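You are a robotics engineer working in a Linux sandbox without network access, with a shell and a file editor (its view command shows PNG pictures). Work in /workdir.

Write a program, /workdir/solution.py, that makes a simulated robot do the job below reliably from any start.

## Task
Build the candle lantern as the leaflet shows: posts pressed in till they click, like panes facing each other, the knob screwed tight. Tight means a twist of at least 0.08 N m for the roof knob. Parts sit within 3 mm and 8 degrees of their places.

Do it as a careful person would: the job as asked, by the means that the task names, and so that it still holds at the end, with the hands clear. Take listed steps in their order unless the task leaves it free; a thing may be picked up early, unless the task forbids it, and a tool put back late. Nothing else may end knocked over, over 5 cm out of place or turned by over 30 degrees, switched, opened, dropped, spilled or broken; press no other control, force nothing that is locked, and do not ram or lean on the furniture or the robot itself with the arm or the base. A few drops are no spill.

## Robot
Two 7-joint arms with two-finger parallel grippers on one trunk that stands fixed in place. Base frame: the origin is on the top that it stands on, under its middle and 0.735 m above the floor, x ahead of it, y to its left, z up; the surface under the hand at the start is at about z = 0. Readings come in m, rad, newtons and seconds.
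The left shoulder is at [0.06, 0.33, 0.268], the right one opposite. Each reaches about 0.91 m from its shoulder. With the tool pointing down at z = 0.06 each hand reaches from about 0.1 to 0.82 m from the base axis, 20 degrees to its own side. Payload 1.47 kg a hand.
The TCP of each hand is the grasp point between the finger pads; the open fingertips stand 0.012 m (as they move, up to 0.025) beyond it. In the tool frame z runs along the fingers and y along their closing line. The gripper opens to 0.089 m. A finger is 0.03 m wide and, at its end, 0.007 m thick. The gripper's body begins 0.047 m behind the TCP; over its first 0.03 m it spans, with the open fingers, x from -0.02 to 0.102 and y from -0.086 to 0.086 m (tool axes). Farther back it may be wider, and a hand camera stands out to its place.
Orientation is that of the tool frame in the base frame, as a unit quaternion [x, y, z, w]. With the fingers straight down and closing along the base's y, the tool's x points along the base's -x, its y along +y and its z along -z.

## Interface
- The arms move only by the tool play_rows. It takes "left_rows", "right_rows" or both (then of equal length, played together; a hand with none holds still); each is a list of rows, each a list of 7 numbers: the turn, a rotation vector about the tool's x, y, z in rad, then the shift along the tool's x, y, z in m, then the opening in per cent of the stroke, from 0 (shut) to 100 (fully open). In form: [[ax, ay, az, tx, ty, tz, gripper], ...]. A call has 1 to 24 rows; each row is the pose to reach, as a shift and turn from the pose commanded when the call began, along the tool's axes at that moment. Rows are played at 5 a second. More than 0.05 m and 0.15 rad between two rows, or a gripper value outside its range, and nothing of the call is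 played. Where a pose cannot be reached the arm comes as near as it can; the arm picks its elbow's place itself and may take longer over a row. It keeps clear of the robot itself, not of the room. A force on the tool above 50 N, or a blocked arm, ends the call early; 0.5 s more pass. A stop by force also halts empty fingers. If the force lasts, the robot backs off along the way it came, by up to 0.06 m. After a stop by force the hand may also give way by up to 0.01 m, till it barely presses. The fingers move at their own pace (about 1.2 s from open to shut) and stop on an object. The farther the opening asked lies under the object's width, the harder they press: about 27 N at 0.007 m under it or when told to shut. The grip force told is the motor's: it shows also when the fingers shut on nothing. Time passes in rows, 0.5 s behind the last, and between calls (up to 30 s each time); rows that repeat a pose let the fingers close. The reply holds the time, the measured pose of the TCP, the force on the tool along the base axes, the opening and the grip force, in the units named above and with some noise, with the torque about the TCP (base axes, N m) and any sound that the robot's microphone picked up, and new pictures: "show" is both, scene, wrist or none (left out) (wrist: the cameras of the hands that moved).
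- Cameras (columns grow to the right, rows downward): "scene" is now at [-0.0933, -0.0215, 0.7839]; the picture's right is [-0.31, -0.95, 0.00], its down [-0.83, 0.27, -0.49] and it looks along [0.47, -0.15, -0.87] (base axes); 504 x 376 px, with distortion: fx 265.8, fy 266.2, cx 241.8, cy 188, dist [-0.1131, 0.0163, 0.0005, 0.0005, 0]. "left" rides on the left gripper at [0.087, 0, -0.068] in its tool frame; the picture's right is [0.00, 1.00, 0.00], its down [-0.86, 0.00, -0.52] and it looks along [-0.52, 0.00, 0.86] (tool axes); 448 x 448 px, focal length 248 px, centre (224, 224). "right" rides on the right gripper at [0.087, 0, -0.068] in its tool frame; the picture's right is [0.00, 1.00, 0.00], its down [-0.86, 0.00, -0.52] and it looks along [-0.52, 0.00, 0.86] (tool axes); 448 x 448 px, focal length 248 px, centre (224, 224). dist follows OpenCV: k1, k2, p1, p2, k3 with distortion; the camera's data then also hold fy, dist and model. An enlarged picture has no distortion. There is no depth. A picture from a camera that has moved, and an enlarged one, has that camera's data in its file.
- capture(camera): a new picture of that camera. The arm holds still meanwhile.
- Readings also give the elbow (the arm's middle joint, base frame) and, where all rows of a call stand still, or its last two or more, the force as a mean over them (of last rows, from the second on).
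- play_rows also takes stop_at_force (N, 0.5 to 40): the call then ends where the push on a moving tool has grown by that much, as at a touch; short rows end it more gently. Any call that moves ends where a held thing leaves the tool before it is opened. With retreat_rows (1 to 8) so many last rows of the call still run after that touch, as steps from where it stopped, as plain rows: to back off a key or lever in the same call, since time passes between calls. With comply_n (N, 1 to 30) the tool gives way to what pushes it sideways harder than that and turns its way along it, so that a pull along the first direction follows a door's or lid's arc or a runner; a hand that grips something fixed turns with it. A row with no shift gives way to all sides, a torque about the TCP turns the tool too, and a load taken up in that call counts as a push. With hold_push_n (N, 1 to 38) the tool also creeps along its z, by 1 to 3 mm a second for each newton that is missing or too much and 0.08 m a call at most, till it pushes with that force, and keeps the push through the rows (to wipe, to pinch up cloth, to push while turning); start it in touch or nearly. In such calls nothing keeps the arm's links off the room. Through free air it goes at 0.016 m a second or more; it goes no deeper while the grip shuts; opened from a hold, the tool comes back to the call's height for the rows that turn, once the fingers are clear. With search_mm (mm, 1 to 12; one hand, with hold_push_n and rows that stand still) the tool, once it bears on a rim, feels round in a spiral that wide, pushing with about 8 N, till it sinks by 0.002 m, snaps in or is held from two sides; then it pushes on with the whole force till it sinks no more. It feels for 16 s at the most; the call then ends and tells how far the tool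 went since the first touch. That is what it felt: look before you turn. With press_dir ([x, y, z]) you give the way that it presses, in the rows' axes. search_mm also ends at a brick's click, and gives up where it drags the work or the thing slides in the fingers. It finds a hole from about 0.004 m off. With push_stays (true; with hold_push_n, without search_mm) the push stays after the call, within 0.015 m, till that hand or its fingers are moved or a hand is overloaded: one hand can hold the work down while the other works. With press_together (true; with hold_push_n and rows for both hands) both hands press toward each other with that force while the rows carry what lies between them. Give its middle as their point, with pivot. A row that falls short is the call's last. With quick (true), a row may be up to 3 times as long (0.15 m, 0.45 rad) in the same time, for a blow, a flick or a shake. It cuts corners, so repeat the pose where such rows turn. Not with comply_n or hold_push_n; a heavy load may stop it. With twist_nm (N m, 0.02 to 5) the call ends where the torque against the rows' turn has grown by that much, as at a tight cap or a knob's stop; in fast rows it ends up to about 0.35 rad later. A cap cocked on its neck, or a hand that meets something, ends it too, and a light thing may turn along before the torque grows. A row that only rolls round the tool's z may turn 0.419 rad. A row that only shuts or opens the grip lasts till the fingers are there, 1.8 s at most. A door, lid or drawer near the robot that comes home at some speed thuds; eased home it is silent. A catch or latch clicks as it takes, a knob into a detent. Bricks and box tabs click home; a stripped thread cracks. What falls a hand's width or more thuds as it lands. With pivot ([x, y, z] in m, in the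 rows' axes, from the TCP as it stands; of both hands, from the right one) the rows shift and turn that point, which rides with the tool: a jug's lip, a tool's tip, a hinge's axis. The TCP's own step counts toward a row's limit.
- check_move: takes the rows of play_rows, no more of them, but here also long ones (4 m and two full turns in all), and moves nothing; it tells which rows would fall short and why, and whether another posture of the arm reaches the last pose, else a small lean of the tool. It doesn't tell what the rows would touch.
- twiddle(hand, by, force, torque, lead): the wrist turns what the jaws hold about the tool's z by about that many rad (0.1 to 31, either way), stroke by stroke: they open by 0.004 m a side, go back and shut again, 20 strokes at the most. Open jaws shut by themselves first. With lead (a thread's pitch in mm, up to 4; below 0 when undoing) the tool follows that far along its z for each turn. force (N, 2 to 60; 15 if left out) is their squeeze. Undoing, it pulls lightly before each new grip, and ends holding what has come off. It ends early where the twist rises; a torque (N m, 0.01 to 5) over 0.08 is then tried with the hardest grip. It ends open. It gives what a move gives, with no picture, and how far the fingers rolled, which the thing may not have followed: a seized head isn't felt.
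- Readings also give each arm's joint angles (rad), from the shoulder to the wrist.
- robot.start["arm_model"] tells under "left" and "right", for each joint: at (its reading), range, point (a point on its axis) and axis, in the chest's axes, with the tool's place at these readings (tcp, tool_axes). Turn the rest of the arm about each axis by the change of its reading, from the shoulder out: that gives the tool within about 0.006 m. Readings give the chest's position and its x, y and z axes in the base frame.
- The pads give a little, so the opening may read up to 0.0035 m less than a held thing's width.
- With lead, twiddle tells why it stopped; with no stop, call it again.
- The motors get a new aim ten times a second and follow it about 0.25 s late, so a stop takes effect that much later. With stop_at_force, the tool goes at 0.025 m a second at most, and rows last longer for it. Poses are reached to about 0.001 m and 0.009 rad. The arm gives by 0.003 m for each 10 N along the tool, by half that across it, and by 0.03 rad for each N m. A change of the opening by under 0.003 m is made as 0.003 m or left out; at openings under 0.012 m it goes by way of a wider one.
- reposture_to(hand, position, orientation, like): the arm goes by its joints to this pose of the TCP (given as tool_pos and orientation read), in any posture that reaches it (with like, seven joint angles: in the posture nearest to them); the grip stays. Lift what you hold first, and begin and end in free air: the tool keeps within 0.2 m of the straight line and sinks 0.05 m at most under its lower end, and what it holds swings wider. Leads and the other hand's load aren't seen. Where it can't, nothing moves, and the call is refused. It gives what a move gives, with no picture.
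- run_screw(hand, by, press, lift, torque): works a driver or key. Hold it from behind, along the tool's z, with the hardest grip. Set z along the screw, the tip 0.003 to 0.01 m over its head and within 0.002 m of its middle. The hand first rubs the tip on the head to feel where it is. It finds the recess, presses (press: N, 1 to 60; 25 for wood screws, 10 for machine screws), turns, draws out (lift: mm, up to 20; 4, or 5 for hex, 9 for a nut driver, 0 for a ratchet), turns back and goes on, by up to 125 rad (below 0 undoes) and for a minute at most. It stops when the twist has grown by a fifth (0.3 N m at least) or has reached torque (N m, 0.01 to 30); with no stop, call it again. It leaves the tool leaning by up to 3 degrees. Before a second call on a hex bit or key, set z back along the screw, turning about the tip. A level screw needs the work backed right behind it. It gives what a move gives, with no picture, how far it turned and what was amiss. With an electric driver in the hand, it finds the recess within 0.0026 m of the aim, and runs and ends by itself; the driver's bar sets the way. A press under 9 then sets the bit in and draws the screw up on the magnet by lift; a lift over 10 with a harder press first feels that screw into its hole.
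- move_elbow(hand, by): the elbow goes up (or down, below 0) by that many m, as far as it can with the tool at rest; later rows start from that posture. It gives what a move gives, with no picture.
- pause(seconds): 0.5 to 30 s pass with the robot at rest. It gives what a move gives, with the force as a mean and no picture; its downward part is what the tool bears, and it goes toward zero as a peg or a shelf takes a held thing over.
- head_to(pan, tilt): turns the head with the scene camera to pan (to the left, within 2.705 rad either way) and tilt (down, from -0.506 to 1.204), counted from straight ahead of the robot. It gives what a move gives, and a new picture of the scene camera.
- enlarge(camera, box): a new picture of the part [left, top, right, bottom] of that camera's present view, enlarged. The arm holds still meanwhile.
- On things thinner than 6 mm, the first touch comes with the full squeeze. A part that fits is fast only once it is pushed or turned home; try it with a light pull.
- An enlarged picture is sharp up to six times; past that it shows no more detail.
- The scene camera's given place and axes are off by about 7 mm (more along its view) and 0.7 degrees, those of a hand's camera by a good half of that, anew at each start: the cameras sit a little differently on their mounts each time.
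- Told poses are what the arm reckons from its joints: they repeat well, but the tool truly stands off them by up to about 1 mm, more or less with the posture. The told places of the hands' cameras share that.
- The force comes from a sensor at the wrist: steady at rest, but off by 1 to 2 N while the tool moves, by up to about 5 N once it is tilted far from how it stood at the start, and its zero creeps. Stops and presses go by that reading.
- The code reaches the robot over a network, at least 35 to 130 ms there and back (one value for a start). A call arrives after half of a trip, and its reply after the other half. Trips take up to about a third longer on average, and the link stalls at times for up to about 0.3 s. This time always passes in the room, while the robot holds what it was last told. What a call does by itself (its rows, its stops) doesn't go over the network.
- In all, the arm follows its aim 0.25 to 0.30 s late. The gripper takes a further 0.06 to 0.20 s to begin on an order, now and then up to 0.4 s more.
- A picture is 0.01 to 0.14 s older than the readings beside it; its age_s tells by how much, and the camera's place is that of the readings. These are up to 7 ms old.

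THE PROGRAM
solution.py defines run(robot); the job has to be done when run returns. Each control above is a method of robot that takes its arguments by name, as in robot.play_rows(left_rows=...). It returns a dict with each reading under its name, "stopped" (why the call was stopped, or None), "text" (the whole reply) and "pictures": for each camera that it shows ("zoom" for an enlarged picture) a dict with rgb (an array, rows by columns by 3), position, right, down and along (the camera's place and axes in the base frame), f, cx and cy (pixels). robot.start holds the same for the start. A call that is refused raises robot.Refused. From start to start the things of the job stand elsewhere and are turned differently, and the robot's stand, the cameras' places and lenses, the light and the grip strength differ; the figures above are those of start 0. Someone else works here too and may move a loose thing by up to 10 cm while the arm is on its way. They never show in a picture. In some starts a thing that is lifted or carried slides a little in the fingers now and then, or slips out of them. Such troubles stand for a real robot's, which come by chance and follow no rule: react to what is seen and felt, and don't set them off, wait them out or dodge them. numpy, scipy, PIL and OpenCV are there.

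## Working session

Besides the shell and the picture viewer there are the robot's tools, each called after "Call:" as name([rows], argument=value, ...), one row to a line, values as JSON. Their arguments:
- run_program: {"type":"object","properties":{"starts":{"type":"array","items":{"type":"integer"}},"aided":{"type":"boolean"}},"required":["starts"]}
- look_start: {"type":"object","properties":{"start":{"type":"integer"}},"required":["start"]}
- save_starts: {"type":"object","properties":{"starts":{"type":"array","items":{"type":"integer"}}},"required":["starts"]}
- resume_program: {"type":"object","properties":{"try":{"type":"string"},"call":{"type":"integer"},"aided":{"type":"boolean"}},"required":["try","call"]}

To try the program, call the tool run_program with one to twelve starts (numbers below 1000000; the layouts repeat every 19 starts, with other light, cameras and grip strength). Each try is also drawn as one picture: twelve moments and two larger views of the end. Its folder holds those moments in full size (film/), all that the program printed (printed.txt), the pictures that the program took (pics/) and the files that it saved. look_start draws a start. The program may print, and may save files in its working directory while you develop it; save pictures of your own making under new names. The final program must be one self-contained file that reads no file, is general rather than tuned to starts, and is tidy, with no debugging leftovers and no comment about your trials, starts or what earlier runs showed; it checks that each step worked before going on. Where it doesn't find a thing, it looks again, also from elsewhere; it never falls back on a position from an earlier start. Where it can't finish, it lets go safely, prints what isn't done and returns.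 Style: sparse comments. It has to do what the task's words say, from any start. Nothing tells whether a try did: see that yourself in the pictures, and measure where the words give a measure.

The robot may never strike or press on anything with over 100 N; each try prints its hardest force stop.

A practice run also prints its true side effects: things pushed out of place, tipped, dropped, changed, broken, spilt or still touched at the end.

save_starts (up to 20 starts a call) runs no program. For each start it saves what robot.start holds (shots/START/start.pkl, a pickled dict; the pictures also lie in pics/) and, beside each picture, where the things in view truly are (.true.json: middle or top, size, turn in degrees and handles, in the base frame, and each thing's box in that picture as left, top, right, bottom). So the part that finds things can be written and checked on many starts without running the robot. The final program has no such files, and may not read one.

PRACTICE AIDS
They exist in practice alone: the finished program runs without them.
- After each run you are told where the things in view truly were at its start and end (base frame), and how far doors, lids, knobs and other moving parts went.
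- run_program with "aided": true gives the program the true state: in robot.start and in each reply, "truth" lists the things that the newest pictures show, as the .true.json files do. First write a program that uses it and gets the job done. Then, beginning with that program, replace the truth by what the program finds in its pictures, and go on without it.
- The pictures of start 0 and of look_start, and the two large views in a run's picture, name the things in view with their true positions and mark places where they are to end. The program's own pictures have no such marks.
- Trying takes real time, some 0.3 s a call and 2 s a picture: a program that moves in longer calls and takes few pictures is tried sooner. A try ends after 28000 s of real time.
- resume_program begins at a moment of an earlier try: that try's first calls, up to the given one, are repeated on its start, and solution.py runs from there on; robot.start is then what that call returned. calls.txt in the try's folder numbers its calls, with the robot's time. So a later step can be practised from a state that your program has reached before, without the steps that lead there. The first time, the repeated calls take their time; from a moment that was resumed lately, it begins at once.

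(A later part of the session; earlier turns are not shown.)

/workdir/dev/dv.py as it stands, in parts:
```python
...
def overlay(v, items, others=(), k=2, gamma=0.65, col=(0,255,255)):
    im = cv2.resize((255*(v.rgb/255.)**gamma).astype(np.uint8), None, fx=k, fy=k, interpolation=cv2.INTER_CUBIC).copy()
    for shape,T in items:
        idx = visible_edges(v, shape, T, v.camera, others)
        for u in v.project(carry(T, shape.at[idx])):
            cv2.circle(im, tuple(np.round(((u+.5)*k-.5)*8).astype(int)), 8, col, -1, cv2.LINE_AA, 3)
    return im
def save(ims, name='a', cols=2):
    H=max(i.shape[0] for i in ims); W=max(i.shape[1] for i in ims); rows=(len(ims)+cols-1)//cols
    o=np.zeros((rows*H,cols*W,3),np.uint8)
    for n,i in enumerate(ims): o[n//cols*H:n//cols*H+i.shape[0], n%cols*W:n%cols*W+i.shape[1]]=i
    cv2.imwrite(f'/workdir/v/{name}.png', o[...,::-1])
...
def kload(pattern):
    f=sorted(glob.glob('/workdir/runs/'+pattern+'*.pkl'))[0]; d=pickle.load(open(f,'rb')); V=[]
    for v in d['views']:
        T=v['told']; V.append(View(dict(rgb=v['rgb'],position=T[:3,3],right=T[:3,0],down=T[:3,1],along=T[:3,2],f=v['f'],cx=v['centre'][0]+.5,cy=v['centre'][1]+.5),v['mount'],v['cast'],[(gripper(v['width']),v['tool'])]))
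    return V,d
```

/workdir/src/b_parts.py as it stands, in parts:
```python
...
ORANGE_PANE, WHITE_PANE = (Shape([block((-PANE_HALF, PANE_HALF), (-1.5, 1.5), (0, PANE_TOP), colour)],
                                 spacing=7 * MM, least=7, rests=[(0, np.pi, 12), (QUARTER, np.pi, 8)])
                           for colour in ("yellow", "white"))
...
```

Call:
run_program(starts=[38,39,46,33,35,36,56,20,57,65,52,54], aided=true)

```text
start 38: the program ran to its end; ended at 906 s after 513 calls; force stops 0; side effects: none; picture: runs/017_start38/film.png
truly, at the start (base frame, m): red candle middle [0.385, -0.05, 0.018], turned 0.0 degrees; orange lantern pane middle [0.67, -0.092, 0.059], turned 0.0 degrees; orange lantern pane middle [0.785, 0.038, 0.059], turned 0.0 degrees; white lantern pane middle [0.785, -0.092, 0.059], turned 0.0 degrees; white lantern pane middle [0.67, 0.038, 0.059], turned 0.0 degrees; lantern roof middle [0.25, -0.08, 0.035], turned 0.0 degrees; lantern post middle [0.21, 0.055, 0.071], turned 0.0 degrees; lantern post middle [0.27, 0.055, 0.071], turned 0.0 degrees; lantern post middle [0.33, 0.055, 0.071], turned 0.0 degrees; lantern post middle [0.39, 0.055, 0.071], turned 0.0 degrees; roof knob middle [0.375, -0.13, 0.025], turned 0.0 degrees; lantern base middle [0.51, -0.03, 0.022], turned 0.0 degrees; green work board middle [0.51, -0.02, 0.014], turned 0.0 degrees; lantern leaflet middle [0.82, 0.263, 0.133], turned 5.0 degrees
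truly, at the end (base frame, m): red candle middle [0.51, -0.029, 0.038], turned 13.0 degrees; orange lantern pane middle [0.509, -0.071, 0.079], turned -1.0 degrees; white lantern pane middle [0.467, -0.03, 0.079], turned 90.0 degrees; white lantern pane middle [0.552, -0.03, 0.079], turned -90.0 degrees; lantern roof middle [0.51, -0.03, 0.155], turned 1.0 degrees; lantern post middle [0.468, -0.072, 0.077], turned 0.0 degrees; lantern post middle [0.468, 0.012, 0.077], turned 90.0 degrees; lantern post middle [0.552, 0.012, 0.077], turned 90.0 degrees; lantern post middle [0.552, -0.072, 0.077], turned 0.0 degrees; roof knob middle [0.51, -0.03, 0.187], turned -2.0 degrees
The lantern is built.

start 39: the program ran to its end; ended at 955 s after 538 calls; force stops 0; side effects: none; picture: runs/017_start39/film.png
truly, at the start (base frame, m): red candle middle [0.207, 0.115, 0.018], turned -81.0 degrees; orange lantern pane middle [0.62, -0.092, 0.059], turned 0.0 degrees; orange lantern pane middle [0.735, 0.038, 0.059], turned 0.0 degrees; white lantern pane middle [0.735, -0.092, 0.059], turned 0.0 degrees; white lantern pane middle [0.62, 0.038, 0.059], turned 0.0 degrees; lantern roof middle [0.2, -0.08, 0.035], turned 0.0 degrees; lantern post middle [0.16, 0.055, 0.071], turned 0.0 degrees; lantern post middle [0.22, 0.055, 0.071], turned 0.0 degrees; lantern post middle [0.28, 0.055, 0.071], turned 0.0 degrees; lantern post middle [0.34, 0.055, 0.071], turned 0.0 degrees; roof knob middle [0.359, 0.186, 0.016], turned -4.0 degrees; green work board middle [0.46, -0.02, 0.014], turned 0.0 degrees; lantern base middle [0.46, -0.03, 0.022], turned 0.0 degrees; lantern leaflet middle [0.751, 0.265, 0.133], turned 1.0 degrees
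truly, at the end (base frame, m): red candle middle [0.46, -0.031, 0.038], turned -109.0 degrees; orange lantern pane middle [0.46, 0.011, 0.079], turned 0.0 degrees; white lantern pane middle [0.418, -0.03, 0.079], turned -90.0 degrees; white lantern pane middle [0.502, -0.03, 0.079], turned -90.0 degrees; lantern roof middle [0.46, -0.03, 0.155], turned 1.0 degrees; lantern post middle [0.418, -0.072, 0.077], turned -90.0 degrees; lantern post middle [0.502, -0.072, 0.077], turned -90.0 degrees; lantern post middle [0.502, 0.012, 0.077], turned -1.0 degrees; lantern post middle [0.418, 0.012, 0.077], turned 0.0 degrees; roof knob middle [0.46, -0.03, 0.187], turned -54.0 degrees
The lantern is built.

start 46: the program ran to its end; ended at 1429 s after 830 calls; force stops 0; side effects: none; picture: runs/017_start46/film.png
truly, at the start (base frame, m): red candle middle [0.144, 0.14, 0.014], turned 89.0 degrees; orange lantern pane middle [0.62, -0.092, 0.059], turned 0.0 degrees; orange lantern pane middle [0.735, 0.038, 0.059], turned 0.0 degrees; white lantern pane middle [0.735, -0.092, 0.059], turned 0.0 degrees; white lantern pane middle [0.62, 0.038, 0.059], turned 0.0 degrees; lantern roof middle [0.2, -0.08, 0.035], turned 0.0 degrees; lantern post middle [0.16, 0.055, 0.071], turned 0.0 degrees; lantern post middle [0.22, 0.055, 0.071], turned 0.0 degrees; lantern post middle [0.28, 0.055, 0.071], turned 0.0 degrees; lantern post middle [0.34, 0.055, 0.071], turned 0.0 degrees; roof knob middle [0.325, -0.13, 0.025], turned 0.0 degrees; lantern base middle [0.46, -0.03, 0.022], turned 0.0 degrees; green work board middle [0.46, -0.02, 0.014], turned 0.0 degrees; lantern leaflet middle [0.84, 0.274, 0.133], turned -2.0 degrees
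truly, at the end (base frame, m): white lantern pane middle [0.418, -0.031, 0.079], turned 90.0 degrees; lantern roof middle [0.459, -0.029, 0.155], turned 0.0 degrees; lantern post middle [0.502, -0.072, 0.077], turned -90.0 degrees; lantern post middle [0.418, 0.012, 0.077], turned 0.0 degrees; lantern post middle [0.418, -0.072, 0.077], turned 0.0 degrees; roof knob middle [0.366, -0.111, 0.025], turned 10.0 degrees
Trying again: the knob is not where it was.
Trying again: the knob slipped out.
Trying again: the knob was not found.
Trying again: the knob was not found.
Trying again: the knob was not found.
Trying again: the knob was not found.
Trying again: the knob was not found.
Trying again: the knob was not found.
Trying again: the knob was not found.
Trying again: the knob was not found.
Trying again: the knob was not found.
Trying again: the knob was not found.
Stopped: the knob could not be fitted.
Not done: knob.

start 33: the program ran to its end; ended at 918 s after 518 calls; force stops 0; side effects: none; picture: runs/017_start33/film.png
truly, at the start (base frame, m): red candle middle [0.335, -0.05, 0.018], turned 0.0 degrees; orange lantern pane middle [0.62, -0.092, 0.059], turned 0.0 degrees; orange lantern pane middle [0.735, 0.038, 0.059], turned 0.0 degrees; white lantern pane middle [0.735, -0.092, 0.059], turned 0.0 degrees; white lantern pane middle [0.62, 0.038, 0.059], turned 0.0 degrees; lantern roof middle [0.2, -0.08, 0.035], turned 0.0 degrees; lantern post middle [0.16, 0.055, 0.071], turned 0.0 degrees; lantern post middle [0.22, 0.055, 0.071], turned 0.0 degrees; lantern post middle [0.28, 0.055, 0.071], turned 0.0 degrees; lantern post middle [0.34, 0.055, 0.071], turned 0.0 degrees; roof knob middle [0.331, 0.213, 0.016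], turned -116.0 degrees; lantern base middle [0.46, -0.03, 0.022], turned 0.0 degrees; green work board middle [0.46, -0.02, 0.014], turned 0.0 degrees; lantern leaflet middle [0.738, 0.264, 0.133], turned 0.0 degrees
truly, at the end (base frame, m): red candle middle [0.46, -0.029, 0.038], turned 16.0 degrees; orange lantern pane middle [0.46, -0.071, 0.079], turned 0.0 degrees; white lantern pane middle [0.418, -0.03, 0.079], turned 90.0 degrees; white lantern pane middle [0.502, -0.029, 0.079], turned -90.0 degrees; lantern roof middle [0.46, -0.029, 0.155], turned 1.0 degrees; lantern post middle [0.418, 0.012, 0.077], turned 0.0 degrees; lantern post middle [0.502, 0.013, 0.077], turned 90.0 degrees; lantern post middle [0.418, -0.072, 0.077], turned 0.0 degrees; lantern post middle [0.502, -0.071, 0.077], turned 1.0 degrees; roof knob middle [0.46, -0.029, 0.187], turned -142.0 degrees
The lantern is built.

start 35: the program ran to its end; ended at 917 s after 515 calls; force stops 0; side effects: none; picture: runs/017_start35/film.png
truly, at the start (base frame, m): red candle middle [0.381, 0.185, 0.009], turned 98.0 degrees; orange lantern pane middle [0.62, -0.092, 0.059], turned 0.0 degrees; orange lantern pane middle [0.735, 0.038, 0.059], turned 0.0 degrees; white lantern pane middle [0.735, -0.092, 0.059], turned 0.0 degrees; white lantern pane middle [0.62, 0.038, 0.059], turned 0.0 degrees; lantern roof middle [0.2, -0.08, 0.035], turned 0.0 degrees; lantern post middle [0.16, 0.055, 0.071], turned 0.0 degrees; lantern post middle [0.22, 0.055, 0.071], turned 0.0 degrees; lantern post middle [0.28, 0.055, 0.071], turned 0.0 degrees; lantern post middle [0.34, 0.055, 0.071], turned 0.0 degrees; roof knob middle [0.325, -0.13, 0.025], turned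 0.0 degrees; lantern base middle [0.46, -0.03, 0.022], turned 0.0 degrees; green work board middle [0.46, -0.02, 0.014], turned 0.0 degrees; lantern leaflet middle [0.793, 0.261, 0.133], turned -5.0 degrees
truly, at the end (base frame, m): red candle middle [0.46, -0.03, 0.038], turned 81.0 degrees; orange lantern pane middle [0.46, -0.072, 0.079], turned 0.0 degrees; white lantern pane middle [0.419, -0.031, 0.079], turned -90.0 degrees; white lantern pane middle [0.502, -0.03, 0.079], turned -90.0 degrees; lantern roof middle [0.46, -0.03, 0.155], turned 1.0 degrees; lantern post middle [0.502, -0.072, 0.077], turned 0.0 degrees; lantern post middle [0.418, 0.012, 0.077], turned 0.0 degrees; lantern post middle [0.418, -0.072, 0.077], turned 0.0 degrees; lantern post middle [0.502, 0.012, 0.077], turned 0.0 degrees; roof knob middle [0.46, -0.03, 0.187], turned 6.0 degrees
The lantern is built.

start 36: the program ran to its end; ended at 887 s after 494 calls; force stops 0; side effects: none; picture: runs/017_start36/film.png
truly, at the start (base frame, m): red candle middle [0.412, 0.137, 0.015], turned -24.0 degrees; orange lantern pane middle [0.62, -0.092, 0.059], turned 0.0 degrees; orange lantern pane middle [0.735, 0.038, 0.059], turned 0.0 degrees; white lantern pane middle [0.735, -0.092, 0.059], turned 0.0 degrees; white lantern pane middle [0.62, 0.038, 0.059], turned 0.0 degrees; lantern roof middle [0.2, -0.08, 0.035], turned 0.0 degrees; lantern post middle [0.16, 0.055, 0.071], turned 0.0 degrees; lantern post middle [0.22, 0.055, 0.071], turned 0.0 degrees; lantern post middle [0.28, 0.055, 0.071], turned 0.0 degrees; lantern post middle [0.34, 0.055, 0.071], turned 0.0 degrees; roof knob middle [0.299, 0.113, 0.025], turned -108.0 degrees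; lantern base middle [0.46, -0.03, 0.022], turned 0.0 degrees; green work board middle [0.46, -0.02, 0.014], turned 0.0 degrees
truly, at the end (base frame, m): red candle middle [0.461, -0.029, 0.038], turned -136.0 degrees; orange lantern pane middle [0.46, -0.072, 0.079], turned 0.0 degrees; white lantern pane middle [0.418, -0.03, 0.079], turned -90.0 degrees; white lantern pane middle [0.502, -0.03, 0.079], turned -90.0 degrees; lantern roof middle [0.46, -0.03, 0.155], turned 1.0 degrees; lantern post middle [0.502, 0.012, 0.077], turned 0.0 degrees; lantern post middle [0.418, 0.012, 0.077], turned 0.0 degrees; lantern post middle [0.418, -0.072, 0.077], turned 0.0 degrees; lantern post middle [0.502, -0.072, 0.077], turned 0.0 degrees; roof knob middle [0.46, -0.03, 0.187], turned -148.0 degrees
The lantern is built.

start 56: the program ran to its end; ended at 927 s after 525 calls; force stops 0; side effects: none; picture: runs/017_start56/film.png
truly, at the start (base frame, m): red candle middle [0.335, -0.05, 0.018], turned 0.0 degrees; orange lantern pane middle [0.62, -0.092, 0.059], turned 0.0 degrees; orange lantern pane middle [0.735, 0.038, 0.059], turned 0.0 degrees; white lantern pane middle [0.735, -0.092, 0.059], turned 0.0 degrees; white lantern pane middle [0.62, 0.038, 0.059], turned 0.0 degrees; lantern roof middle [0.338, 0.156, 0.033], turned -6.0 degrees; lantern post middle [0.16, 0.055, 0.071], turned 0.0 degrees; lantern post middle [0.22, 0.055, 0.071], turned 0.0 degrees; lantern post middle [0.28, 0.055, 0.071], turned 0.0 degrees; lantern post middle [0.34, 0.055, 0.071], turned 0.0 degrees; roof knob middle [0.325, -0.13, 0.025], turned 0.0 degrees; lantern base middle [0.46, -0.03, 0.022], turned 0.0 degrees; green work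 board middle [0.46, -0.02, 0.014], turned 0.0 degrees
truly, at the end (base frame, m): red candle middle [0.459, -0.03, 0.038], turned -17.0 degrees; orange lantern pane middle [0.46, 0.012, 0.079], turned 0.0 degrees; white lantern pane middle [0.418, -0.03, 0.079], turned 90.0 degrees; white lantern pane middle [0.503, -0.029, 0.079], turned -90.0 degrees; lantern roof middle [0.46, -0.029, 0.155], turned 1.0 degrees; lantern post middle [0.418, -0.072, 0.077], turned -90.0 degrees; lantern post middle [0.418, 0.012, 0.077], turned 0.0 degrees; lantern post middle [0.502, 0.012, 0.077], turned 0.0 degrees; lantern post middle [0.502, -0.072, 0.077], turned 0.0 degrees; roof knob middle [0.46, -0.029, 0.187], turned 7.0 degrees
The lantern is built.

start 20: the program ran to its end; ended at 1026 s after 567 calls; force stops 0; side effects: none; picture: runs/017_start20/film.png
truly, at the start (base frame, m): red candle middle [0.207, 0.115, 0.018], turned -81.0 degrees; orange lantern pane middle [0.62, -0.092, 0.059], turned 0.0 degrees; orange lantern pane middle [0.735, 0.038, 0.059], turned 0.0 degrees; white lantern pane middle [0.735, -0.092, 0.059], turned 0.0 degrees; white lantern pane middle [0.62, 0.038, 0.059], turned 0.0 degrees; lantern roof middle [0.2, -0.08, 0.035], turned 0.0 degrees; lantern post middle [0.16, 0.055, 0.071], turned 0.0 degrees; lantern post middle [0.22, 0.055, 0.071], turned 0.0 degrees; lantern post middle [0.28, 0.055, 0.071], turned 0.0 degrees; lantern post middle [0.34, 0.055, 0.071], turned 0.0 degrees; roof knob middle [0.359, 0.186, 0.016], turned -4.0 degrees; lantern base middle [0.46, -0.03, 0.022], turned 0.0 degrees; green work board middle [0.46, -0.02, 0.014], turned 0.0 degrees; lantern leaflet middle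 [0.751, 0.265, 0.133], turned 1.0 degrees
truly, at the end (base frame, m): red candle middle [0.459, -0.031, 0.038], turned -167.0 degrees; orange lantern pane middle [0.46, 0.012, 0.079], turned 0.0 degrees; orange lantern pane middle [0.459, -0.073, 0.079], turned 0.0 degrees; white lantern pane middle [0.519, -0.027, 0.063], turned 82.0 degrees; white lantern pane middle [0.418, -0.031, 0.079], turned -90.0 degrees; lantern roof middle [0.46, -0.03, 0.155], turned 1.0 degrees; lantern post middle [0.418, -0.072, 0.077], turned -90.0 degrees; lantern post middle [0.502, -0.073, 0.077], turned -90.0 degrees; lantern post middle [0.502, 0.011, 0.077], turned 0.0 degrees; lantern post middle [0.418, 0.012, 0.077], turned 0.0 degrees; roof knob middle [0.46, -0.03, 0.187], turned -15.0 degrees
Trying again: no hand can get at the white pane.
Trying again: no hand can get at the white pane.
Trying again: no hand can get at the white pane.
The lantern is built.

start 57: the program ran to its end; ended at 1585 s after 1069 calls; force stops 0; side effects: none; picture: runs/017_start57/film.png
truly, at the start (base frame, m): red candle middle [0.385, -0.05, 0.018], turned 0.0 degrees; orange lantern pane middle [0.67, -0.092, 0.059], turned 0.0 degrees; orange lantern pane middle [0.785, 0.038, 0.059], turned 0.0 degrees; white lantern pane middle [0.785, -0.092, 0.059], turned 0.0 degrees; white lantern pane middle [0.67, 0.038, 0.059], turned 0.0 degrees; lantern roof middle [0.25, -0.08, 0.035], turned 0.0 degrees; lantern post middle [0.21, 0.055, 0.071], turned 0.0 degrees; lantern post middle [0.27, 0.055, 0.071], turned 0.0 degrees; lantern post middle [0.33, 0.055, 0.071], turned 0.0 degrees; lantern post middle [0.39, 0.055, 0.071], turned 0.0 degrees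; roof knob middle [0.375, -0.13, 0.025], turned 0.0 degrees; lantern base middle [0.51, -0.03, 0.022], turned 0.0 degrees; green work board middle [0.51, -0.02, 0.014], turned 0.0 degrees
truly, at the end (base frame, m): red candle middle [0.509, -0.028, 0.038], turned 7.0 degrees; orange lantern pane middle [0.509, -0.07, 0.079], turned 0.0 degrees; orange lantern pane middle [0.509, 0.014, 0.079], turned 0.0 degrees; white lantern pane middle [0.468, -0.029, 0.079], turned 90.0 degrees; white lantern pane middle [0.551, -0.029, 0.079], turned -90.0 degrees; lantern roof middle [0.51, -0.029, 0.155], turned 1.0 degrees; lantern post middle [0.468, 0.013, 0.077], turned 0.0 degrees; lantern post middle [0.552, 0.013, 0.077], turned 90.0 degrees; lantern post middle [0.467, -0.071, 0.077], turned 0.0 degrees; lantern post middle [0.551, -0.071, 0.077], turned 0.0 degrees; roof knob middle [0.51, -0.029, 0.187], turned -3.0 degrees
Trying again: the white pane was not found.
Trying again: the white pane was not found.
Trying again: no hand can get at the white pane.
Trying again: the white pane does not go in.
Trying again: the white pane slipped out.
Trying again: no hand can get at the white pane.
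Trying again: no hand can get at the white pane.
Trying again: no hand can get at the white pane.
The lantern is built.

start 65: the program ran to its end; ended at 997 s after 541 calls; force stops 0; side effects: none; picture: runs/017_start65/film.png
truly, at the start (base frame, m): red candle middle [0.144, 0.14, 0.014], turned 89.0 degrees; orange lantern pane middle [0.62, -0.092, 0.059], turned 0.0 degrees; orange lantern pane middle [0.735, 0.038, 0.059], turned 0.0 degrees; white lantern pane middle [0.735, -0.092, 0.059], turned 0.0 degrees; white lantern pane middle [0.62, 0.038, 0.059], turned 0.0 degrees; lantern roof middle [0.2, -0.08, 0.035], turned 0.0 degrees; lantern post middle [0.16, 0.055, 0.071], turned 0.0 degrees; lantern post middle [0.22, 0.055, 0.071], turned 0.0 degrees; lantern post middle [0.28, 0.055, 0.071], turned 0.0 degrees; lantern post middle [0.34, 0.055, 0.071], turned 0.0 degrees; roof knob middle [0.325, -0.13, 0.025], turned 0.0 degrees; lantern base middle [0.46, -0.03, 0.022], turned 0.0 degrees; green work board middle [0.46, -0.02, 0.014], turned 0.0 degrees; lantern leaflet middle [0.84, 0.274, 0.133], turned -2.0 degrees
truly, at the end (base frame, m): red candle middle [0.46, -0.03, 0.038], turned 120.0 degrees; orange lantern pane middle [0.459, 0.012, 0.079], turned 0.0 degrees; white lantern pane middle [0.418, -0.03, 0.079], turned 90.0 degrees; white lantern pane middle [0.501, -0.03, 0.079], turned -90.0 degrees; lantern roof middle [0.46, -0.03, 0.155], turned 1.0 degrees; lantern post middle [0.502, -0.072, 0.077], turned -90.0 degrees; lantern post middle [0.502, 0.012, 0.077], turned -90.0 degrees; lantern post middle [0.418, 0.012, 0.077], turned 0.0 degrees; lantern post middle [0.418, -0.072, 0.077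], turned 0.0 degrees; roof knob middle [0.46, -0.03, 0.187], turned 5.0 degrees
The lantern is built.

start 52: the program ran to its end; ended at 1002 s after 531 calls; force stops 0; side effects: none; picture: runs/017_start52/film.png
truly, at the start (base frame, m): red candle middle [0.335, -0.05, 0.018], turned 0.0 degrees; orange lantern pane middle [0.62, -0.092, 0.059], turned 0.0 degrees; orange lantern pane middle [0.735, 0.038, 0.059], turned 0.0 degrees; white lantern pane middle [0.735, -0.092, 0.059], turned 0.0 degrees; white lantern pane middle [0.62, 0.038, 0.059], turned 0.0 degrees; lantern roof middle [0.2, -0.08, 0.035], turned 0.0 degrees; lantern post middle [0.16, 0.055, 0.071], turned 0.0 degrees; lantern post middle [0.22, 0.055, 0.071], turned 0.0 degrees; lantern post middle [0.28, 0.055, 0.071], turned 0.0 degrees; lantern post middle [0.34, 0.055, 0.071], turned 0.0 degrees; roof knob middle [0.331, 0.213, 0.016], turned -116.0 degrees; lantern base middle [0.46, -0.03, 0.022], turned 0.0 degrees; green work board middle [0.46, -0.02, 0.014], turned 0.0 degrees; lantern leaflet middle [0.738, 0.264, 0.133], turned 0.0 degrees
truly, at the end (base frame, m): red candle middle [0.46, -0.029, 0.038], turned -57.0 degrees; orange lantern pane middle [0.46, -0.072, 0.079], turned 0.0 degrees; orange lantern pane middle [0.46, 0.012, 0.079], turned 0.0 degrees; white lantern pane middle [0.418, -0.03, 0.079], turned -90.0 degrees; white lantern pane middle [0.502, -0.029, 0.079], turned -90.0 degrees; lantern roof middle [0.46, -0.03, 0.155], turned 1.0 degrees; lantern post middle [0.502, -0.072, 0.077], turned 0.0 degrees; lantern post middle [0.418, -0.072, 0.077], turned 0.0 degrees; lantern post middle [0.502, 0.012, 0.077], turned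 0.0 degrees; lantern post middle [0.418, 0.012, 0.077], turned 0.0 degrees; roof knob middle [0.46, -0.03, 0.187], turned -155.0 degrees
Trying again: the candle is not where it was.
The lantern is built.

start 54: the program ran to its end; ended at 891 s after 492 calls; force stops 0; side effects: none; picture: runs/017_start54/film.png
truly, at the start (base frame, m): red candle middle [0.381, 0.185, 0.009], turned 98.0 degrees; orange lantern pane middle [0.62, -0.092, 0.059], turned 0.0 degrees; orange lantern pane middle [0.735, 0.038, 0.059], turned 0.0 degrees; white lantern pane middle [0.735, -0.092, 0.059], turned 0.0 degrees; white lantern pane middle [0.62, 0.038, 0.059], turned 0.0 degrees; lantern roof middle [0.2, -0.08, 0.035], turned 0.0 degrees; lantern post middle [0.16, 0.055, 0.071], turned 0.0 degrees; lantern post middle [0.22, 0.055, 0.071], turned 0.0 degrees; lantern post middle [0.28, 0.055, 0.071], turned 0.0 degrees; lantern post middle [0.34, 0.055, 0.071], turned 0.0 degrees; roof knob middle [0.325, -0.13, 0.025], turned 0.0 degrees; lantern base middle [0.46, -0.03, 0.022], turned 0.0 degrees; green work board middle [0.46, -0.02, 0.014], turned 0.0 degrees; lantern leaflet middle [0.793, 0.261, 0.133], turned -5.0 degrees
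truly, at the end (base frame, m): red candle middle [0.46, -0.03, 0.038], turned 83.0 degrees; orange lantern pane middle [0.46, -0.072, 0.079], turned 0.0 degrees; white lantern pane middle [0.418, -0.031, 0.079], turned -90.0 degrees; white lantern pane middle [0.502, -0.031, 0.079], turned -90.0 degrees; lantern roof middle [0.461, -0.031, 0.155], turned 1.0 degrees; lantern post middle [0.502, -0.072, 0.077], turned 0.0 degrees; lantern post middle [0.418, -0.072, 0.077], turned 0.0 degrees; lantern post middle [0.502, 0.011, 0.077], turned 0.0 degrees; lantern post middle [0.418, 0.012, 0.077], turned 0.0 degrees; roof knob middle [0.461, -0.031, 0.187], turned 4.0 degrees
The lantern is built.
```

```bash
cd /workdir && grep -a -n "PART white" runs/017_start20/log.txt; grep -a -v "  find \|ease\|press " runs/017_start20/log.txt | awk '/PART white/{c++} c>=1' | awk '/PART roof/{exit} {print}' | sed -e 's/  */ /g' | cut -c1-170
```

```text
348: 511 1275 PART white pane
398: 579 1402 PART white pane
 511 1275 PART white pane
 527 1292 found white pane p [735.8 -90.2 9.1] rv [ 2.5 -0. -0.3] support 0.71 TRUE off [ 0.8 -0.3 -0.5] tilt 2
 527 1292 sketch k029_find_white_pane
 527 1292 seat white pane False off [233.3 -60.7 -20. ] turned 90.0
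 527 1292 plans fit 0.01 [4.86, 0.75]
 527 1292 plan white pane right cost 0.75 final p [-1.8 0. 96.9] rv [179.5 -0. 13.5] -> base p [42. 0. 20.] rv [ 0. 0. 90.]
 535 1299 confirm white pane moved 0.4 support 0.92 p [735.7 -90.2 9.3] rv [ 2.3 0.1 -0.2]
 535 1299 sketch k030_confirm_white_pane
 539 1303 at grasp [ 0.33 0.91 0.76 -0.13 0.19 0.21] [ 0. -0.3 0. 0.06 0.01 0. ]
 540 1305 gripped 0.0027 24.1 [-0.1 1.1 0. 0.18 -0.02 -0.03]
 547 1321 in hand white pane [ 0.35 -0.26 0.1 0.38 0.6 0.23 8.81] support 0.34 0.44
 547 1321 guide [-0.38 0.41 0.11 0. -0. 0.04] support 0.48 p [460.4 -29.6 9.1] rv [ 0. -0. -0.3]
 547 1321 sketch k031_hand_white_pane
 550 1327 feel [ -0.14 0.36 104.47 0.03 0.01 0.01] [-0.1 0.5 -0.2 -0.06 -0.03 -0.02]
 551 1328 feel [ -0.24 0.46 101.27 0.03 0.01 0.01] [ 0. 0.3 0. -0.07 -0.06 -0.01]
 552 1331 feel [-0.14 0.26 98.37 0.03 0.01 0.01] [ 0.6 0.3 -0.1 -0.07 -0.06 0.01]
 552 1333 feel [ 0.11 0.41 95.06 -0.05 -0.07 -0. ] [ 0.6 0.4 0.4 -0.08 -0.05 0.01]
 553 1335 feel [ 0.16 0.77 92.95 -0.45 -0.15 -0.01] [ 0.3 0.3 -0.2 -0.04 -0.05 0. ]
 554 1337 feel [ 0.66 1.07 89.45 -0.45 -0.15 -0.01] [ 0.5 0.6 0.2 -0.08 -0.08 0.01]
 555 1340 feel [ 0.16 0.87 81.65 -0.45 -0.15 -0.01] [ 0.9 0.1 -0.4 -0.06 -0.09 0.02]
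 556 1344 feel [ 0.75 0.67 73.35 -0.61 -0.31 -0.02] [ 0.8 0.2 0.3 -0.04 -0.08 0.02]
 558 1347 feel [ 1.67 0.97 65.55 -0.61 -0.32 0.14] [ 0.7 0.3 0.6 -0.06 -0.15 0.03]
 559 1351 feel [ 1.92 0.63 57.04 -0.86 -0.41 0.14] [ 0.7 0.3 0.4 -0.08 -0.1 0.01]
 560 1356 feel [ 2.06 0.88 49.95 -0.77 -0.65 0.12] [ 1.6 0.5 1.1 -0.1 -0.18 0.06]
 561 1359 feel [ 3.08 0.29 42.54 -1.42 -0.82 0.27] [ 2.6 0.3 1.7 -0.12 -0.14 0.07]
 562 1362 feel [ 3.38 -0.01 39.74 -1.42 -0.66 0.28] [ 2.3 0.7 1.8 -0.13 -0.16 0.06]
 563 1363 feel [ 4.24 1.03 38.24 -1.51 -0.74 0.35] [ 2.4 0.2 1.4 -0.16 -0.12 0.05]
 564 1366 feel [ 5.74 0.64 30.74 -1.83 -0.58 0.36] [ 3.3 0.5 3.1 -0.12 -0.19 0.03]
 565 1368 feel [ 6.44 0.64 28.94 -1.83 -0.58 0.36] [ 3.5 0.4 2.6 -0.09 -0.18 0.05]
 565 1370 feel [ 6.03 0.65 26.85 -2.32 -0.25 0.22] [ 2.9 0.2 2.2 -0.03 -0.14 -0.1 ]
 566 1371 feel [ 6.38 0.9 24.95 -2.24 -0.17 0.23] [ 2.4 0.2 2. 0. -0.1 -0.08]
 567 1373 feel [ 7.28 1. 22.55 -2.24 -0.17 0.23] [ 2.5 0.7 2. -0.04 -0.12 -0.09]
 568 1375 feel [ 8.28 0.6 20.45 -2.24 -0.17 0.23] [ 2.6 0.6 1.6 -0.06 -0.09 -0.09]
 569 1378 feel [ 8.32 0.96 18.36 -2.64 0.09 0.08] [ 3.7 0.9 0.7 -0.11 -0.08 -0.12]
 570 1380 feel [ 8.88 0.76 14.46 -2.64 0.11 -0.24] [ 2.6 0.2 0.3 -0.04 -0.09 -0.09]
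 570 1382 feel [ 8.17 0.27 12.09 -3.13 0.6 -0.29] [ 1.7 0.1 0.8 -0.07 -0.07 -0.06]
 571 1385 feel [ 8.74 1.31 9.39 -3.05 0.51 -0.13] [ 1.1 0.9 0.4 -0.09 -0.05 -0.06]
 572 1387 feel [ 8.8 1.26 6.89 -3.13 0.59 -0.13] [ 0.5 0.8 0.3 -0.11 -0.06 -0.03]
 573 1389 feel [ 8.7 1.26 4.19 -3.13 0.59 -0.13] [ 0.3 0.4 0.1 -0.05 -0.05 -0.03]
 574 1391 feel [ 8.79 0.37 1.92 -3.61 0.59 -0.13] [-0.3 0.4 2.3 -0.08 -0.02 0. ]
 574 1393 feel [ 9.14 0.42 1.92 -3.53 0.51 -0.13] [-0.6 0.1 4.2 -0.1 0. 0. ]
 574 1393 lowered [ 9.14 0.42 1.92 -3.53 0.51 -0.13] [-0.6 0.1 4.2 -0.1 0. 0. ] 
 579 1402 confirm white pane moved 1.7 support 0.38 p [503.2 -30.6 29.9] rv [ 0.2 0.1 89.5]
 579 1402 sketch k032_confirm_white_pane
 579 1402 seat white pane False off [ 0.9 -0.9 0.7] turned 0.3
 579 1402 PART white pane
 591 1416 sketch k033_find_white_pane
 609 1437 found white pane p [530.3 -27.8 14.3] rv [-11. -8.9 81.3] support 0.72 TRUE off [ 0.3 1.1 -0.4] tilt 12
 609 1437 sketch k034_find_white_pane
 621 1453 found white pane p [529.7 -28.4 14. ] rv [-10.2 -8.8 81.9] support 0.76 TRUE off [ 0.3 0.1 -0.7] tilt 12
 621 1453 sketch k035_find_white_pane
 621 1453 seat white pane False off [100.8 2.9 -16.3] turned 14.4
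 621 1453 plans fit 0.01 [None, None]
 621 1453 plans fit 0.004 [None, None]
 621 1453 plans hand over 0.01 [None]
 621 1453 plans hand over 0.004 [None]
 621 1453 plans hand over 0.01 [None]
 621 1453 plans hand over 0.004 [None]
 621 1453 plans set down 0.01 [None, None]
 621 1453 plans set down 0.004 [None, None]
 621 1453 plans set down 0.01 [None, None]
 621 1453 plans set down 0.004 [None, None]
 621 1453 TROUBLE no hand can get at the white pane
 633 1465 found white pane p [529.7 -28.4 14. ] rv [-10.2 -8.8 81.9] support 0.75 TRUE off [ 0.2 0.1 -0.6] tilt 12
 633 1465 sketch k036_find_white_pane
 633 1465 seat white pane False off [100.7 3. -16.3] turned 14.4
 633 1465 plans fit 0.01 [None, None]
 633 1466 plans fit 0.004 [None, None]
 633 1466 plans hand over 0.01 [None]
 633 1466 plans hand over 0.004 [None]
 633 1466 plans hand over 0.01 [None]
 633 1466 plans hand over 0.004 [None]
 633 1466 plans set down 0.01 [None, None]
 633 1466 plans set down 0.004 [None, None]
 633 1466 plans set down 0.01 [None, None]
 633 1466 plans set down 0.004 [None, None]
 633 1466 TROUBLE no hand can get at the white pane
 643 1478 found white pane p [529.6 -28.3 13.7] rv [-10.2 -8.7 81.9] support 0.69 TRUE off [ 0.2 0.2 -0.9] tilt 12
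 643 1478 sketch k037_find_white_pane
 643 1478 seat white pane False off [100.7 3.1 -16.6] turned 14.4
 643 1479 plans fit 0.01 [None, None]
 643 1479 plans fit 0.004 [None, None]
 643 1479 plans hand over 0.01 [None]
 643 1479 plans hand over 0.004 [None]
 643 1479 plans hand over 0.01 [None]
 643 1479 plans hand over 0.004 [None]
 643 1479 plans set down 0.01 [None, None]
 643 1479 plans set down 0.004 [None, None]
 643 1479 plans set down 0.01 [None, None]
 643 1479 plans set down 0.004 [None, None]
 643 1479 TROUBLE no hand can get at the white pane
 685 1523 found roof p [200. -79.6 9.4] rv [ 0.4 0. -0.2] support 0.52 TRUE off [-0. 0.2 0.4] tilt 0
 685 1525 found knob p [359.7 187.9 0.7] rv [ 4.4 0.9 -2.1] support 0.43 TRUE off [0.9 0.7 0.1] tilt 0
 685 1527 found white pane p [620.9 39.7 9.3] rv [ 2.9 -0.3 -0.5] support 0.45 TRUE off [ 0.6 -0.8 -0.3] tilt 3
 706 1548 found white pane p [619.6 39.4 9.5] rv [ 2.8 0.1 -0.5] support 0.57 TRUE off [-0.3 -1. -0.1] tilt 3
 706 1549 sketch k038_find_white_pane
 706 1549 seat white pane False off [200.9 67.4 -19.8] turned 89.9
 706 1549 plans fit 0.01 [0.33, 1.5]
 706 1549 plan white pane left cost 0.33 final p [ 0. -0. 97.] rv [-180. 0. 0.] -> base p [-42. 0. 20.] rv [ -0. -0. -90.]
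 713 1556 confirm white pane moved 0.9 support 0.87 p [620. 39.1 10. ] rv [ 2.4 0.1 -0.2]
 713 1556 sketch k039_confirm_white_pane
 716 1559 at grasp [-0.28 0.51 -0.74 0.01 -0.02 0.15] [ 0.1 0.3 -0.3 -0.01 -0.01 0.01]
 718 1562 gripped 0.0027 25.0 [-0.1 1.4 0.1 0.12 -0.03 0.05]
 726 1579 in hand white pane [ 0.31 0.22 -0.02 -0.09 0.1 -0.16 0.22] support 0.66 0.74
 726 1579 guide [-0.89 -1.55 0.24 -0. 0. -0.12] support 0.51 p [459.6 -31.1 9.4] rv [-0. -0. -0.4]
 726 1579 sketch k040_hand_white_pane
 729 1583 feel [ 0.06 0.7 103.67 0.39 -0.07 0.08] [ 0. 0. 0. -0.02 0. 0. ]
 730 1584 feel [ 0.36 0.5 100.37 0.39 -0.07 0.08] [ 0.2 0.1 -0.2 -0.01 0.03 0. ]
 731 1586 feel [ 0.76 0.4 98.07 0.39 -0.07 0.08] [ 0.3 0.1 -0.1 -0.02 0.03 0. ]
 731 1588 feel [ 0.42 0.44 94.67 0.47 0.01 0.17] [-0.4 -0.1 0.3 0.01 0.04 0.02]
 732 1591 feel [ 0.32 0.34 92.27 0.47 0.01 0.17] [ 0. 0.1 0.2 -0.01 0.05 0.01]
 733 1593 feel [ 0.36 0.2 88.77 0.39 -0.07 0.08] [ 0.1 0.2 0.2 -0.06 0.07 0.02]
 734 1597 feel [ 0.52 0.74 81.17 0.47 0.01 0.17] [-0.4 0.1 0.2 -0.02 0.08 0.01]
 735 1600 feel [ 0.62 0.54 73.27 0.47 0.01 0.17] [-0.2 0. -0.2 -0.01 0.04 0.01]
 736 1603 feel [ 0.36 0.4 64.67 0.39 -0.07 0.17] [ 0.1 0. -0.1 0. 0.05 0.01]
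 738 1606 feel [ 0.46 0.3 57.27 0.39 -0.07 0.17] [-0.2 -0.1 0. 0.02 0.02 0.01]
 739 1609 feel [ 0.36 0. 49.17 0.39 -0.07 0.08] [ 0.2 0. 0. -0.01 0.02 0. ]
 740 1612 feel [ 0.42 0.14 41.37 0.47 0.01 0.17] [-0.2 0.1 0.3 0.02 0.04 0.01]
 741 1615 feel [ 0.22 0.04 33.57 0.47 0.01 0.17] [-0.1 0.3 0.1 -0.01 0.04 0.02]
 742 1618 feel [ 0.26 -0.2 25.37 0.39 -0.07 0.08] [ 0.2 0. 0.3 -0.02 0.02 0.01]
 743 1620 feel [ 0.52 0.24 17.77 0.47 0.01 0.17] [-0.4 0.1 0.2 0.01 0.03 0.01]
 744 1622 feel [ 0.46 0. 14.37 0.39 -0.07 0.08] [ 0. 0.4 -0.1 -0.04 0.05 0.01]
 745 1624 feel [ 0.72 0.04 11.07 0.47 0.01 0.25] [-0.8 0.4 0.5 0. 0.08 0.06]
 746 1626 feel [ 0.76 -0.63 8.77 -0.1 -0.07 0.17] [-0.2 0.5 0.2 0.01 0.11 0.03]
 747 1628 feel [ 0.56 -0.33 5.57 -0.1 -0.07 0.17] [ 0.1 0.1 -0.1 -0.02 0.04 0.01]
 747 1630 feel [ 0.46 -0.63 2.97 -0.1 -0.07 0.17] [ 0.4 0. 0. -0.02 0.08 0. ]
 748 1632 feel [-0.11 -0.19 0.57 -0.01 0.5 0.25] [-0.1 0.3 1.9 0. 0.06 0.02]
 749 1634 feel [-0.01 -0.29 0.57 -0.01 0.5 0.25] [-1.7 1.8 6.3 0.14 0.11 0.03]
 749 1634 lowered [-0.01 -0.29 0.57 -0.01 0.5 0.25] [-1.7 1.8 6.3 0.14 0.11 0.03] 
 753 1642 confirm white pane moved 0.3 support 0.79 p [417.8 -30.9 29.6] rv [ 0.1 -0.1 -90.4]
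 753 1642 sketch k041_confirm_white_pane
 753 1642 seat white pane False off [ 0.2 -0. 0.2] turned 0.1
```

```bash
cd /workdir/dev && python3 - <<'E'
from dv import *
R='../runs/017_start20/'
V,d=kload('017_start20/k031')
a=[overlay(v,[(WHITE_PANE,d['poses'][0])],k=1.5) if 0 else cv2.resize((255*(v.rgb/255.)**.7).astype(np.uint8),None,fx=1.5,fy=1.5,interpolation=cv2.INTER_CUBIC) for v in V]
b=cv2.imread(R+'k031_hand_white_pane.jpg')[...,::-1]; b=cv2.resize(b,None,fx=1.5,fy=1.5)
save(a+[b[:,:672],b[:,672:]],cols=2)
E
```

```text
(no output)
```

View /workdir/v/a.png

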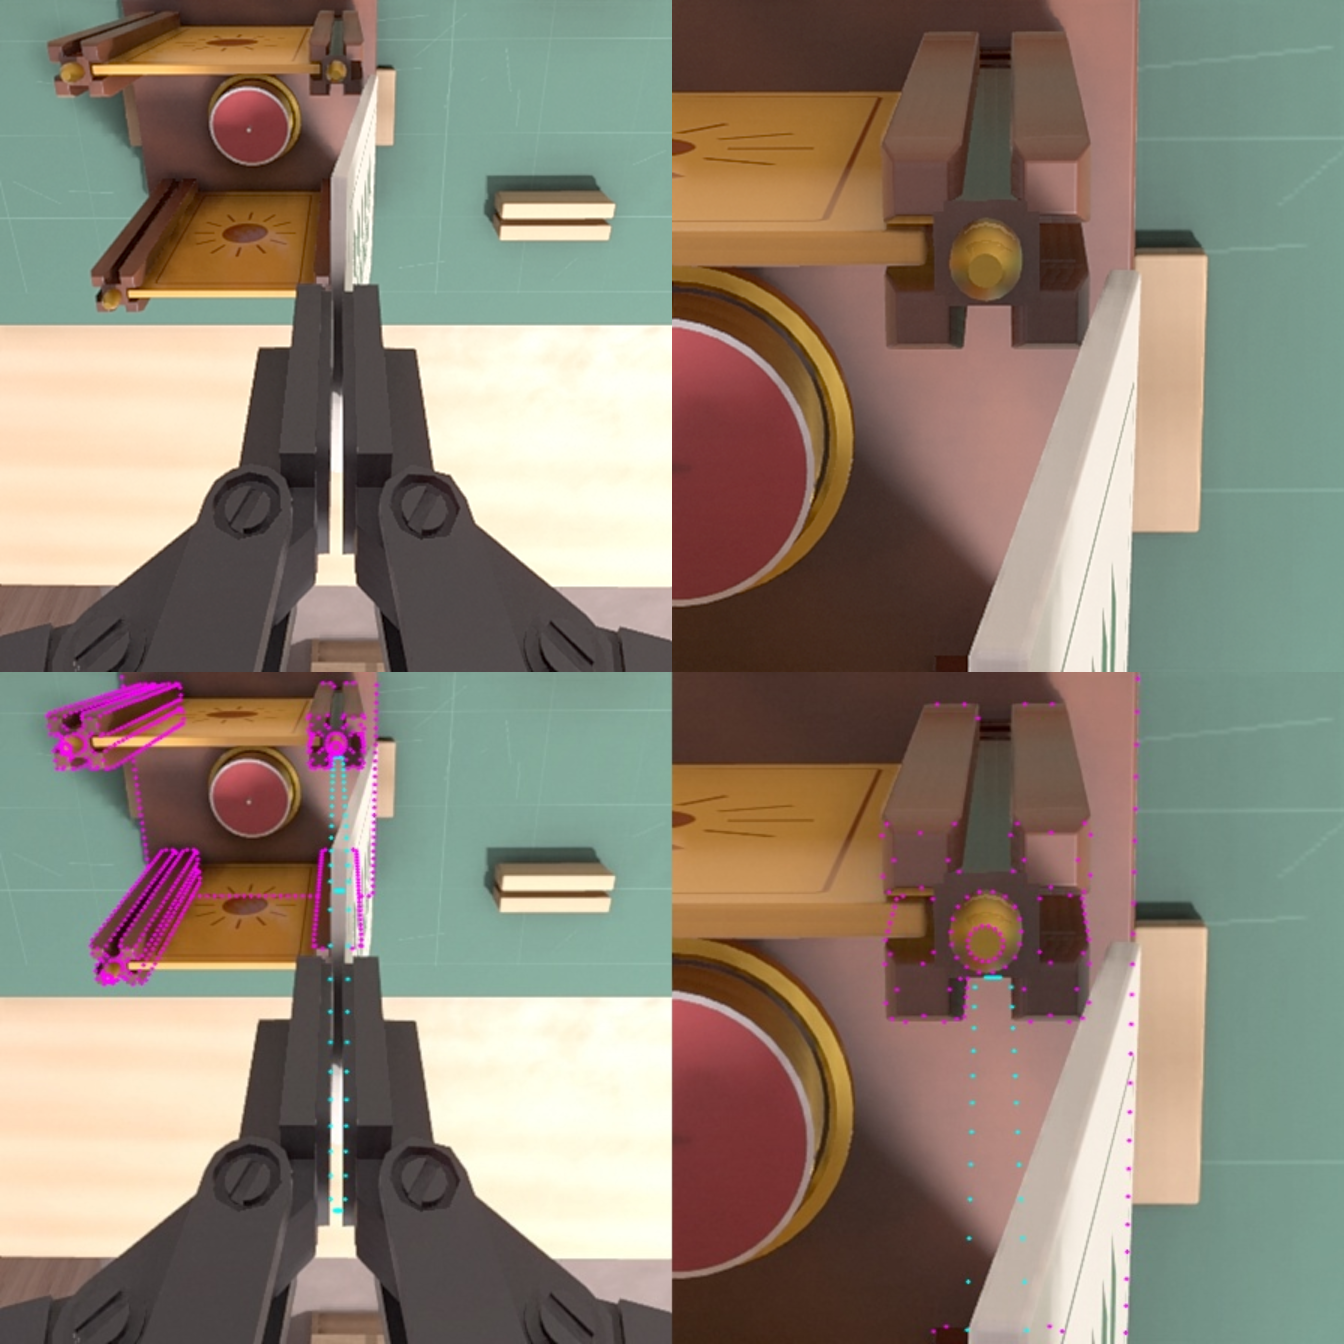

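```bash
cd /workdir && grep -a -v "ease\|press \|feel" runs/017_start46/log.txt | awk '/PART knob/{c++} c>=1' | head -60 | sed -e 's/  */ /g' | cut -c1-150
```

```text
 736 1654 PART knob
 753 1673 find knob p [ 323.9 -130.2 8.6] rv [ 0.2 0.3 -11.9] gain 1053 ratio 0.71 support 0.40
 753 1673 find knob p [ 323.9 -130.2 8.6] rv [ 0.2 0.3 -22.8] gain 1102 ratio 0.74 support 0.40
 753 1673 find knob p [ 323.3 -127.5 9.2] rv [7. 2.1 7.2] gain 1020 ratio 0.69 support 0.28
 753 1673 find knob p [ 340.6 -127. 17.6] rv [ 58.7 -49.7 -70.6] gain 840 ratio 0.58 support 0.18
 753 1673 find knob p [ 338. -131.5 20.3] rv [ 59.7 -42.1 -108.1] gain 970 ratio 0.71 support 0.20
 753 1673 find knob p [ 306.6 -128.2 17.8] rv [58.6 55.1 72.9] gain 752 ratio 0.52 support 0.17
 753 1673 find knob p [ 310.4 -126.1 20. ] rv [40.1 39.8 55.6] gain 950 ratio 0.69 support 0.26
 753 1673 find knob p [ 326.4 -145.8 17.5] rv [ 9.8 -98.5 -139.4] gain 717 ratio 0.51 support 0.15
 753 1673 find knob p [ 317.1 -136.9 12.2] rv [ 22.4 38.3 146.5] gain 1054 ratio 0.71 support 0.20
 753 1673 found knob p [ 323.9 -130.2 9. ] rv [ 0.2 0.3 -22.8] support 0.40 TRUE off [-1.1 -0.2 -0.5] tilt 0
 753 1673 sketch k044_find_knob
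 753 1673 seat knob True off [-135.2 -100.3 -162. ] turned 0.3
 753 1674 plans fit 0.01 [1.56, 0.58]
 753 1674 plan knob right cost 0.58 final p [-0. 0. 36.] rv [ 90. 155.9 -0. ] -> roof p [ 0. 0. 42.] rv [ 0. 0. -30.]
 760 1682 confirm knob moved 0.8 support 0.09 p [ 323.2 -129.7 9.1] rv [ 0.2 0.2 -22.8]
 760 1682 sketch k045_confirm_knob
 760 1682 TROUBLE the knob is not where it was
 776 1698 find knob p [ 325.1 -130.1 7.9] rv [ -1.5 -1.8 -22.7] gain -1633 ratio -1.00 support 0.13
 776 1698 sketch k046_find_knob
 793 1714 find knob p [356.4 -52.7 8.8] rv [-0.7 -0.5 3.4] gain 1118 ratio 0.62 support 0.55
 793 1714 find knob p [356.7 -52.7 8.7] rv [-1. -1.5 8.2] gain 1072 ratio 0.60 support 0.56
 793 1714 find knob p [346.9 -41.4 20.1] rv [68. 31.6 42.5] gain 1005 ratio 0.60 support 0.19
 793 1714 find knob p [349.3 -41.2 15.9] rv [43.7 4.8 53. ] gain 1090 ratio 0.60 support 0.33
 793 1714 find knob p [370.5 -40. 21.6] rv [ 67. -30. -41.7] gain 1048 ratio 0.59 support 0.24
 793 1715 find knob p [365.8 -45.5 14.5] rv [ 37.3 -17.8 -52.4] gain 1010 ratio 0.59 support 0.34
 793 1715 find knob p [358.6 -68.6 20.3] rv [ 8.3 -100.7 -138.8] gain 961 ratio 0.56 support 0.29
 793 1715 find knob p [368. -59.1 17.7] rv [ 61.6 -40.3 -155.9] gain 1037 ratio 0.62 support 0.36
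 793 1715 found knob p [356.4 -52.7 9.1] rv [-0.7 -0.5 3.4] support 0.55 TRUE off [-0.7 0.5 -0.4] tilt 0
 793 1715 sketch k047_find_knob
 815 1735 find knob p [355.6 -53. 8.9] rv [-0.1 0.3 1.3] gain 1007 ratio 0.67 support 0.55
 815 1735 find knob p [355.6 -53. 8.9] rv [ 0. 0.2 42.2] gain 1116 ratio 0.73 support 0.55
 815 1735 find knob p [359.7 -47.2 10. ] rv [ 13.2 -12.2 17.5] gain 1028 ratio 0.69 support 0.26
 815 1735 find knob p [374.8 -41.5 18. ] rv [ 64.3 -35.1 -49.1] gain 997 ratio 0.65 support 0.17
 815 1735 find knob p [374.8 -42.1 23.6] rv [ 76. -36.6 -50. ] gain 1021 ratio 0.71 support 0.20
 815 1735 find knob p [343.6 -51.9 17.5] rv [55. 54.5 76.6] gain 893 ratio 0.66 support 0.17
 815 1735 find knob p [342.2 -51. 19.7] rv [56. 46.7 88.5] gain 850 ratio 0.66 support 0.21
 815 1735 find knob p [373.4 -61.3 17.9] rv [ 37.1 -78.4 -107.9] gain 859 ratio 0.60 support 0.19
 815 1735 find knob p [377.2 -50.4 19.7] rv [ 69.3 -37.6 -94.1] gain 935 ratio 0.67 support 0.23
 815 1735 found knob p [355.6 -53. 9. ] rv [ 0. 0.2 42.2] support 0.55 TRUE off [-1.3 0. -0.5] tilt 0
 815 1735 sketch k048_find_knob
 815 1735 seat knob True off [-102.9 -23.3 -162. ] turned 0.2
 815 1735 plans fit 0.01 [None, None]
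 815 1736 plans fit 0.004 [None, None]
 815 1741 plans set down 0.01 [2.37, 1.49]
 815 1741 plan knob right cost 1.49 STAGE p [-4.8 4.8 42. ] rv [ 62.7 151.4 -9.5] -> table p [297.6 -78.4 9. ] rv [0. 0. 0.]
 831 1754 confirm knob moved 0.5 support 0.60 p [355.6 -53.1 8.6] rv [-0. 0.4 42.4]
 831 1754 sketch k049_confirm_knob
 835 1757 at grasp [-0.33 0.06 0.13 -0.1 0.08 -0.03] [-0.5 0.3 -0.1 -0.04 -0.04 -0.03]
 837 1761 gripped 0.0273 17.0 [-0.5 0.5 0. -0.04 0.02 -0.02]
 839 1764 TROUBLE the knob slipped out
 877 1805 find knob p [460.1 -27.3 169. ] rv [ 1. -0.4 0.3] gain -471 ratio -1.00 support 0.17
 877 1805 find knob p [ 365. -110.1 8.9] rv [ 2.6 -0.3 6. ] gain 1615 ratio 0.45 support 0.35
 877 1805 find knob p [ 363.8 -107.5 8.5] rv [ 9.7 0.6 34.9] gain 1779 ratio 0.49 support 0.36
 877 1805 find knob p [ 366.3 -125.8 17.5] rv [ 5.8 -104.7 -138.5] gain 1474 ratio 0.42 support 0.30
 877 1805 find knob p [ 365.3 -126.9 21.2] rv [-24.1 110.8 121.8] gain 1524 ratio 0.44 support 0.27
 877 1805 find knob p [350.8 -97.3 17.3] rv [66.2 28.8 42. ] gain 1081 ratio 0.31 support 0.24
 877 1806 find knob p [ 360.3 -106.1 12.2] rv [21.2 12.8 39. ] gain 1697 ratio 0.47 support 0.32
 877 1806 find knob p [ 379.5 -103.2 18. ] rv [ 67.4 -37.1 -48.5] gain 1153 ratio 0.36 support 0.27
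 877 1806 find knob p [364.2 -99.8 16.5] rv [49.9 2.1 -6.4] gain 1293 ratio 0.36 support 0.28
```

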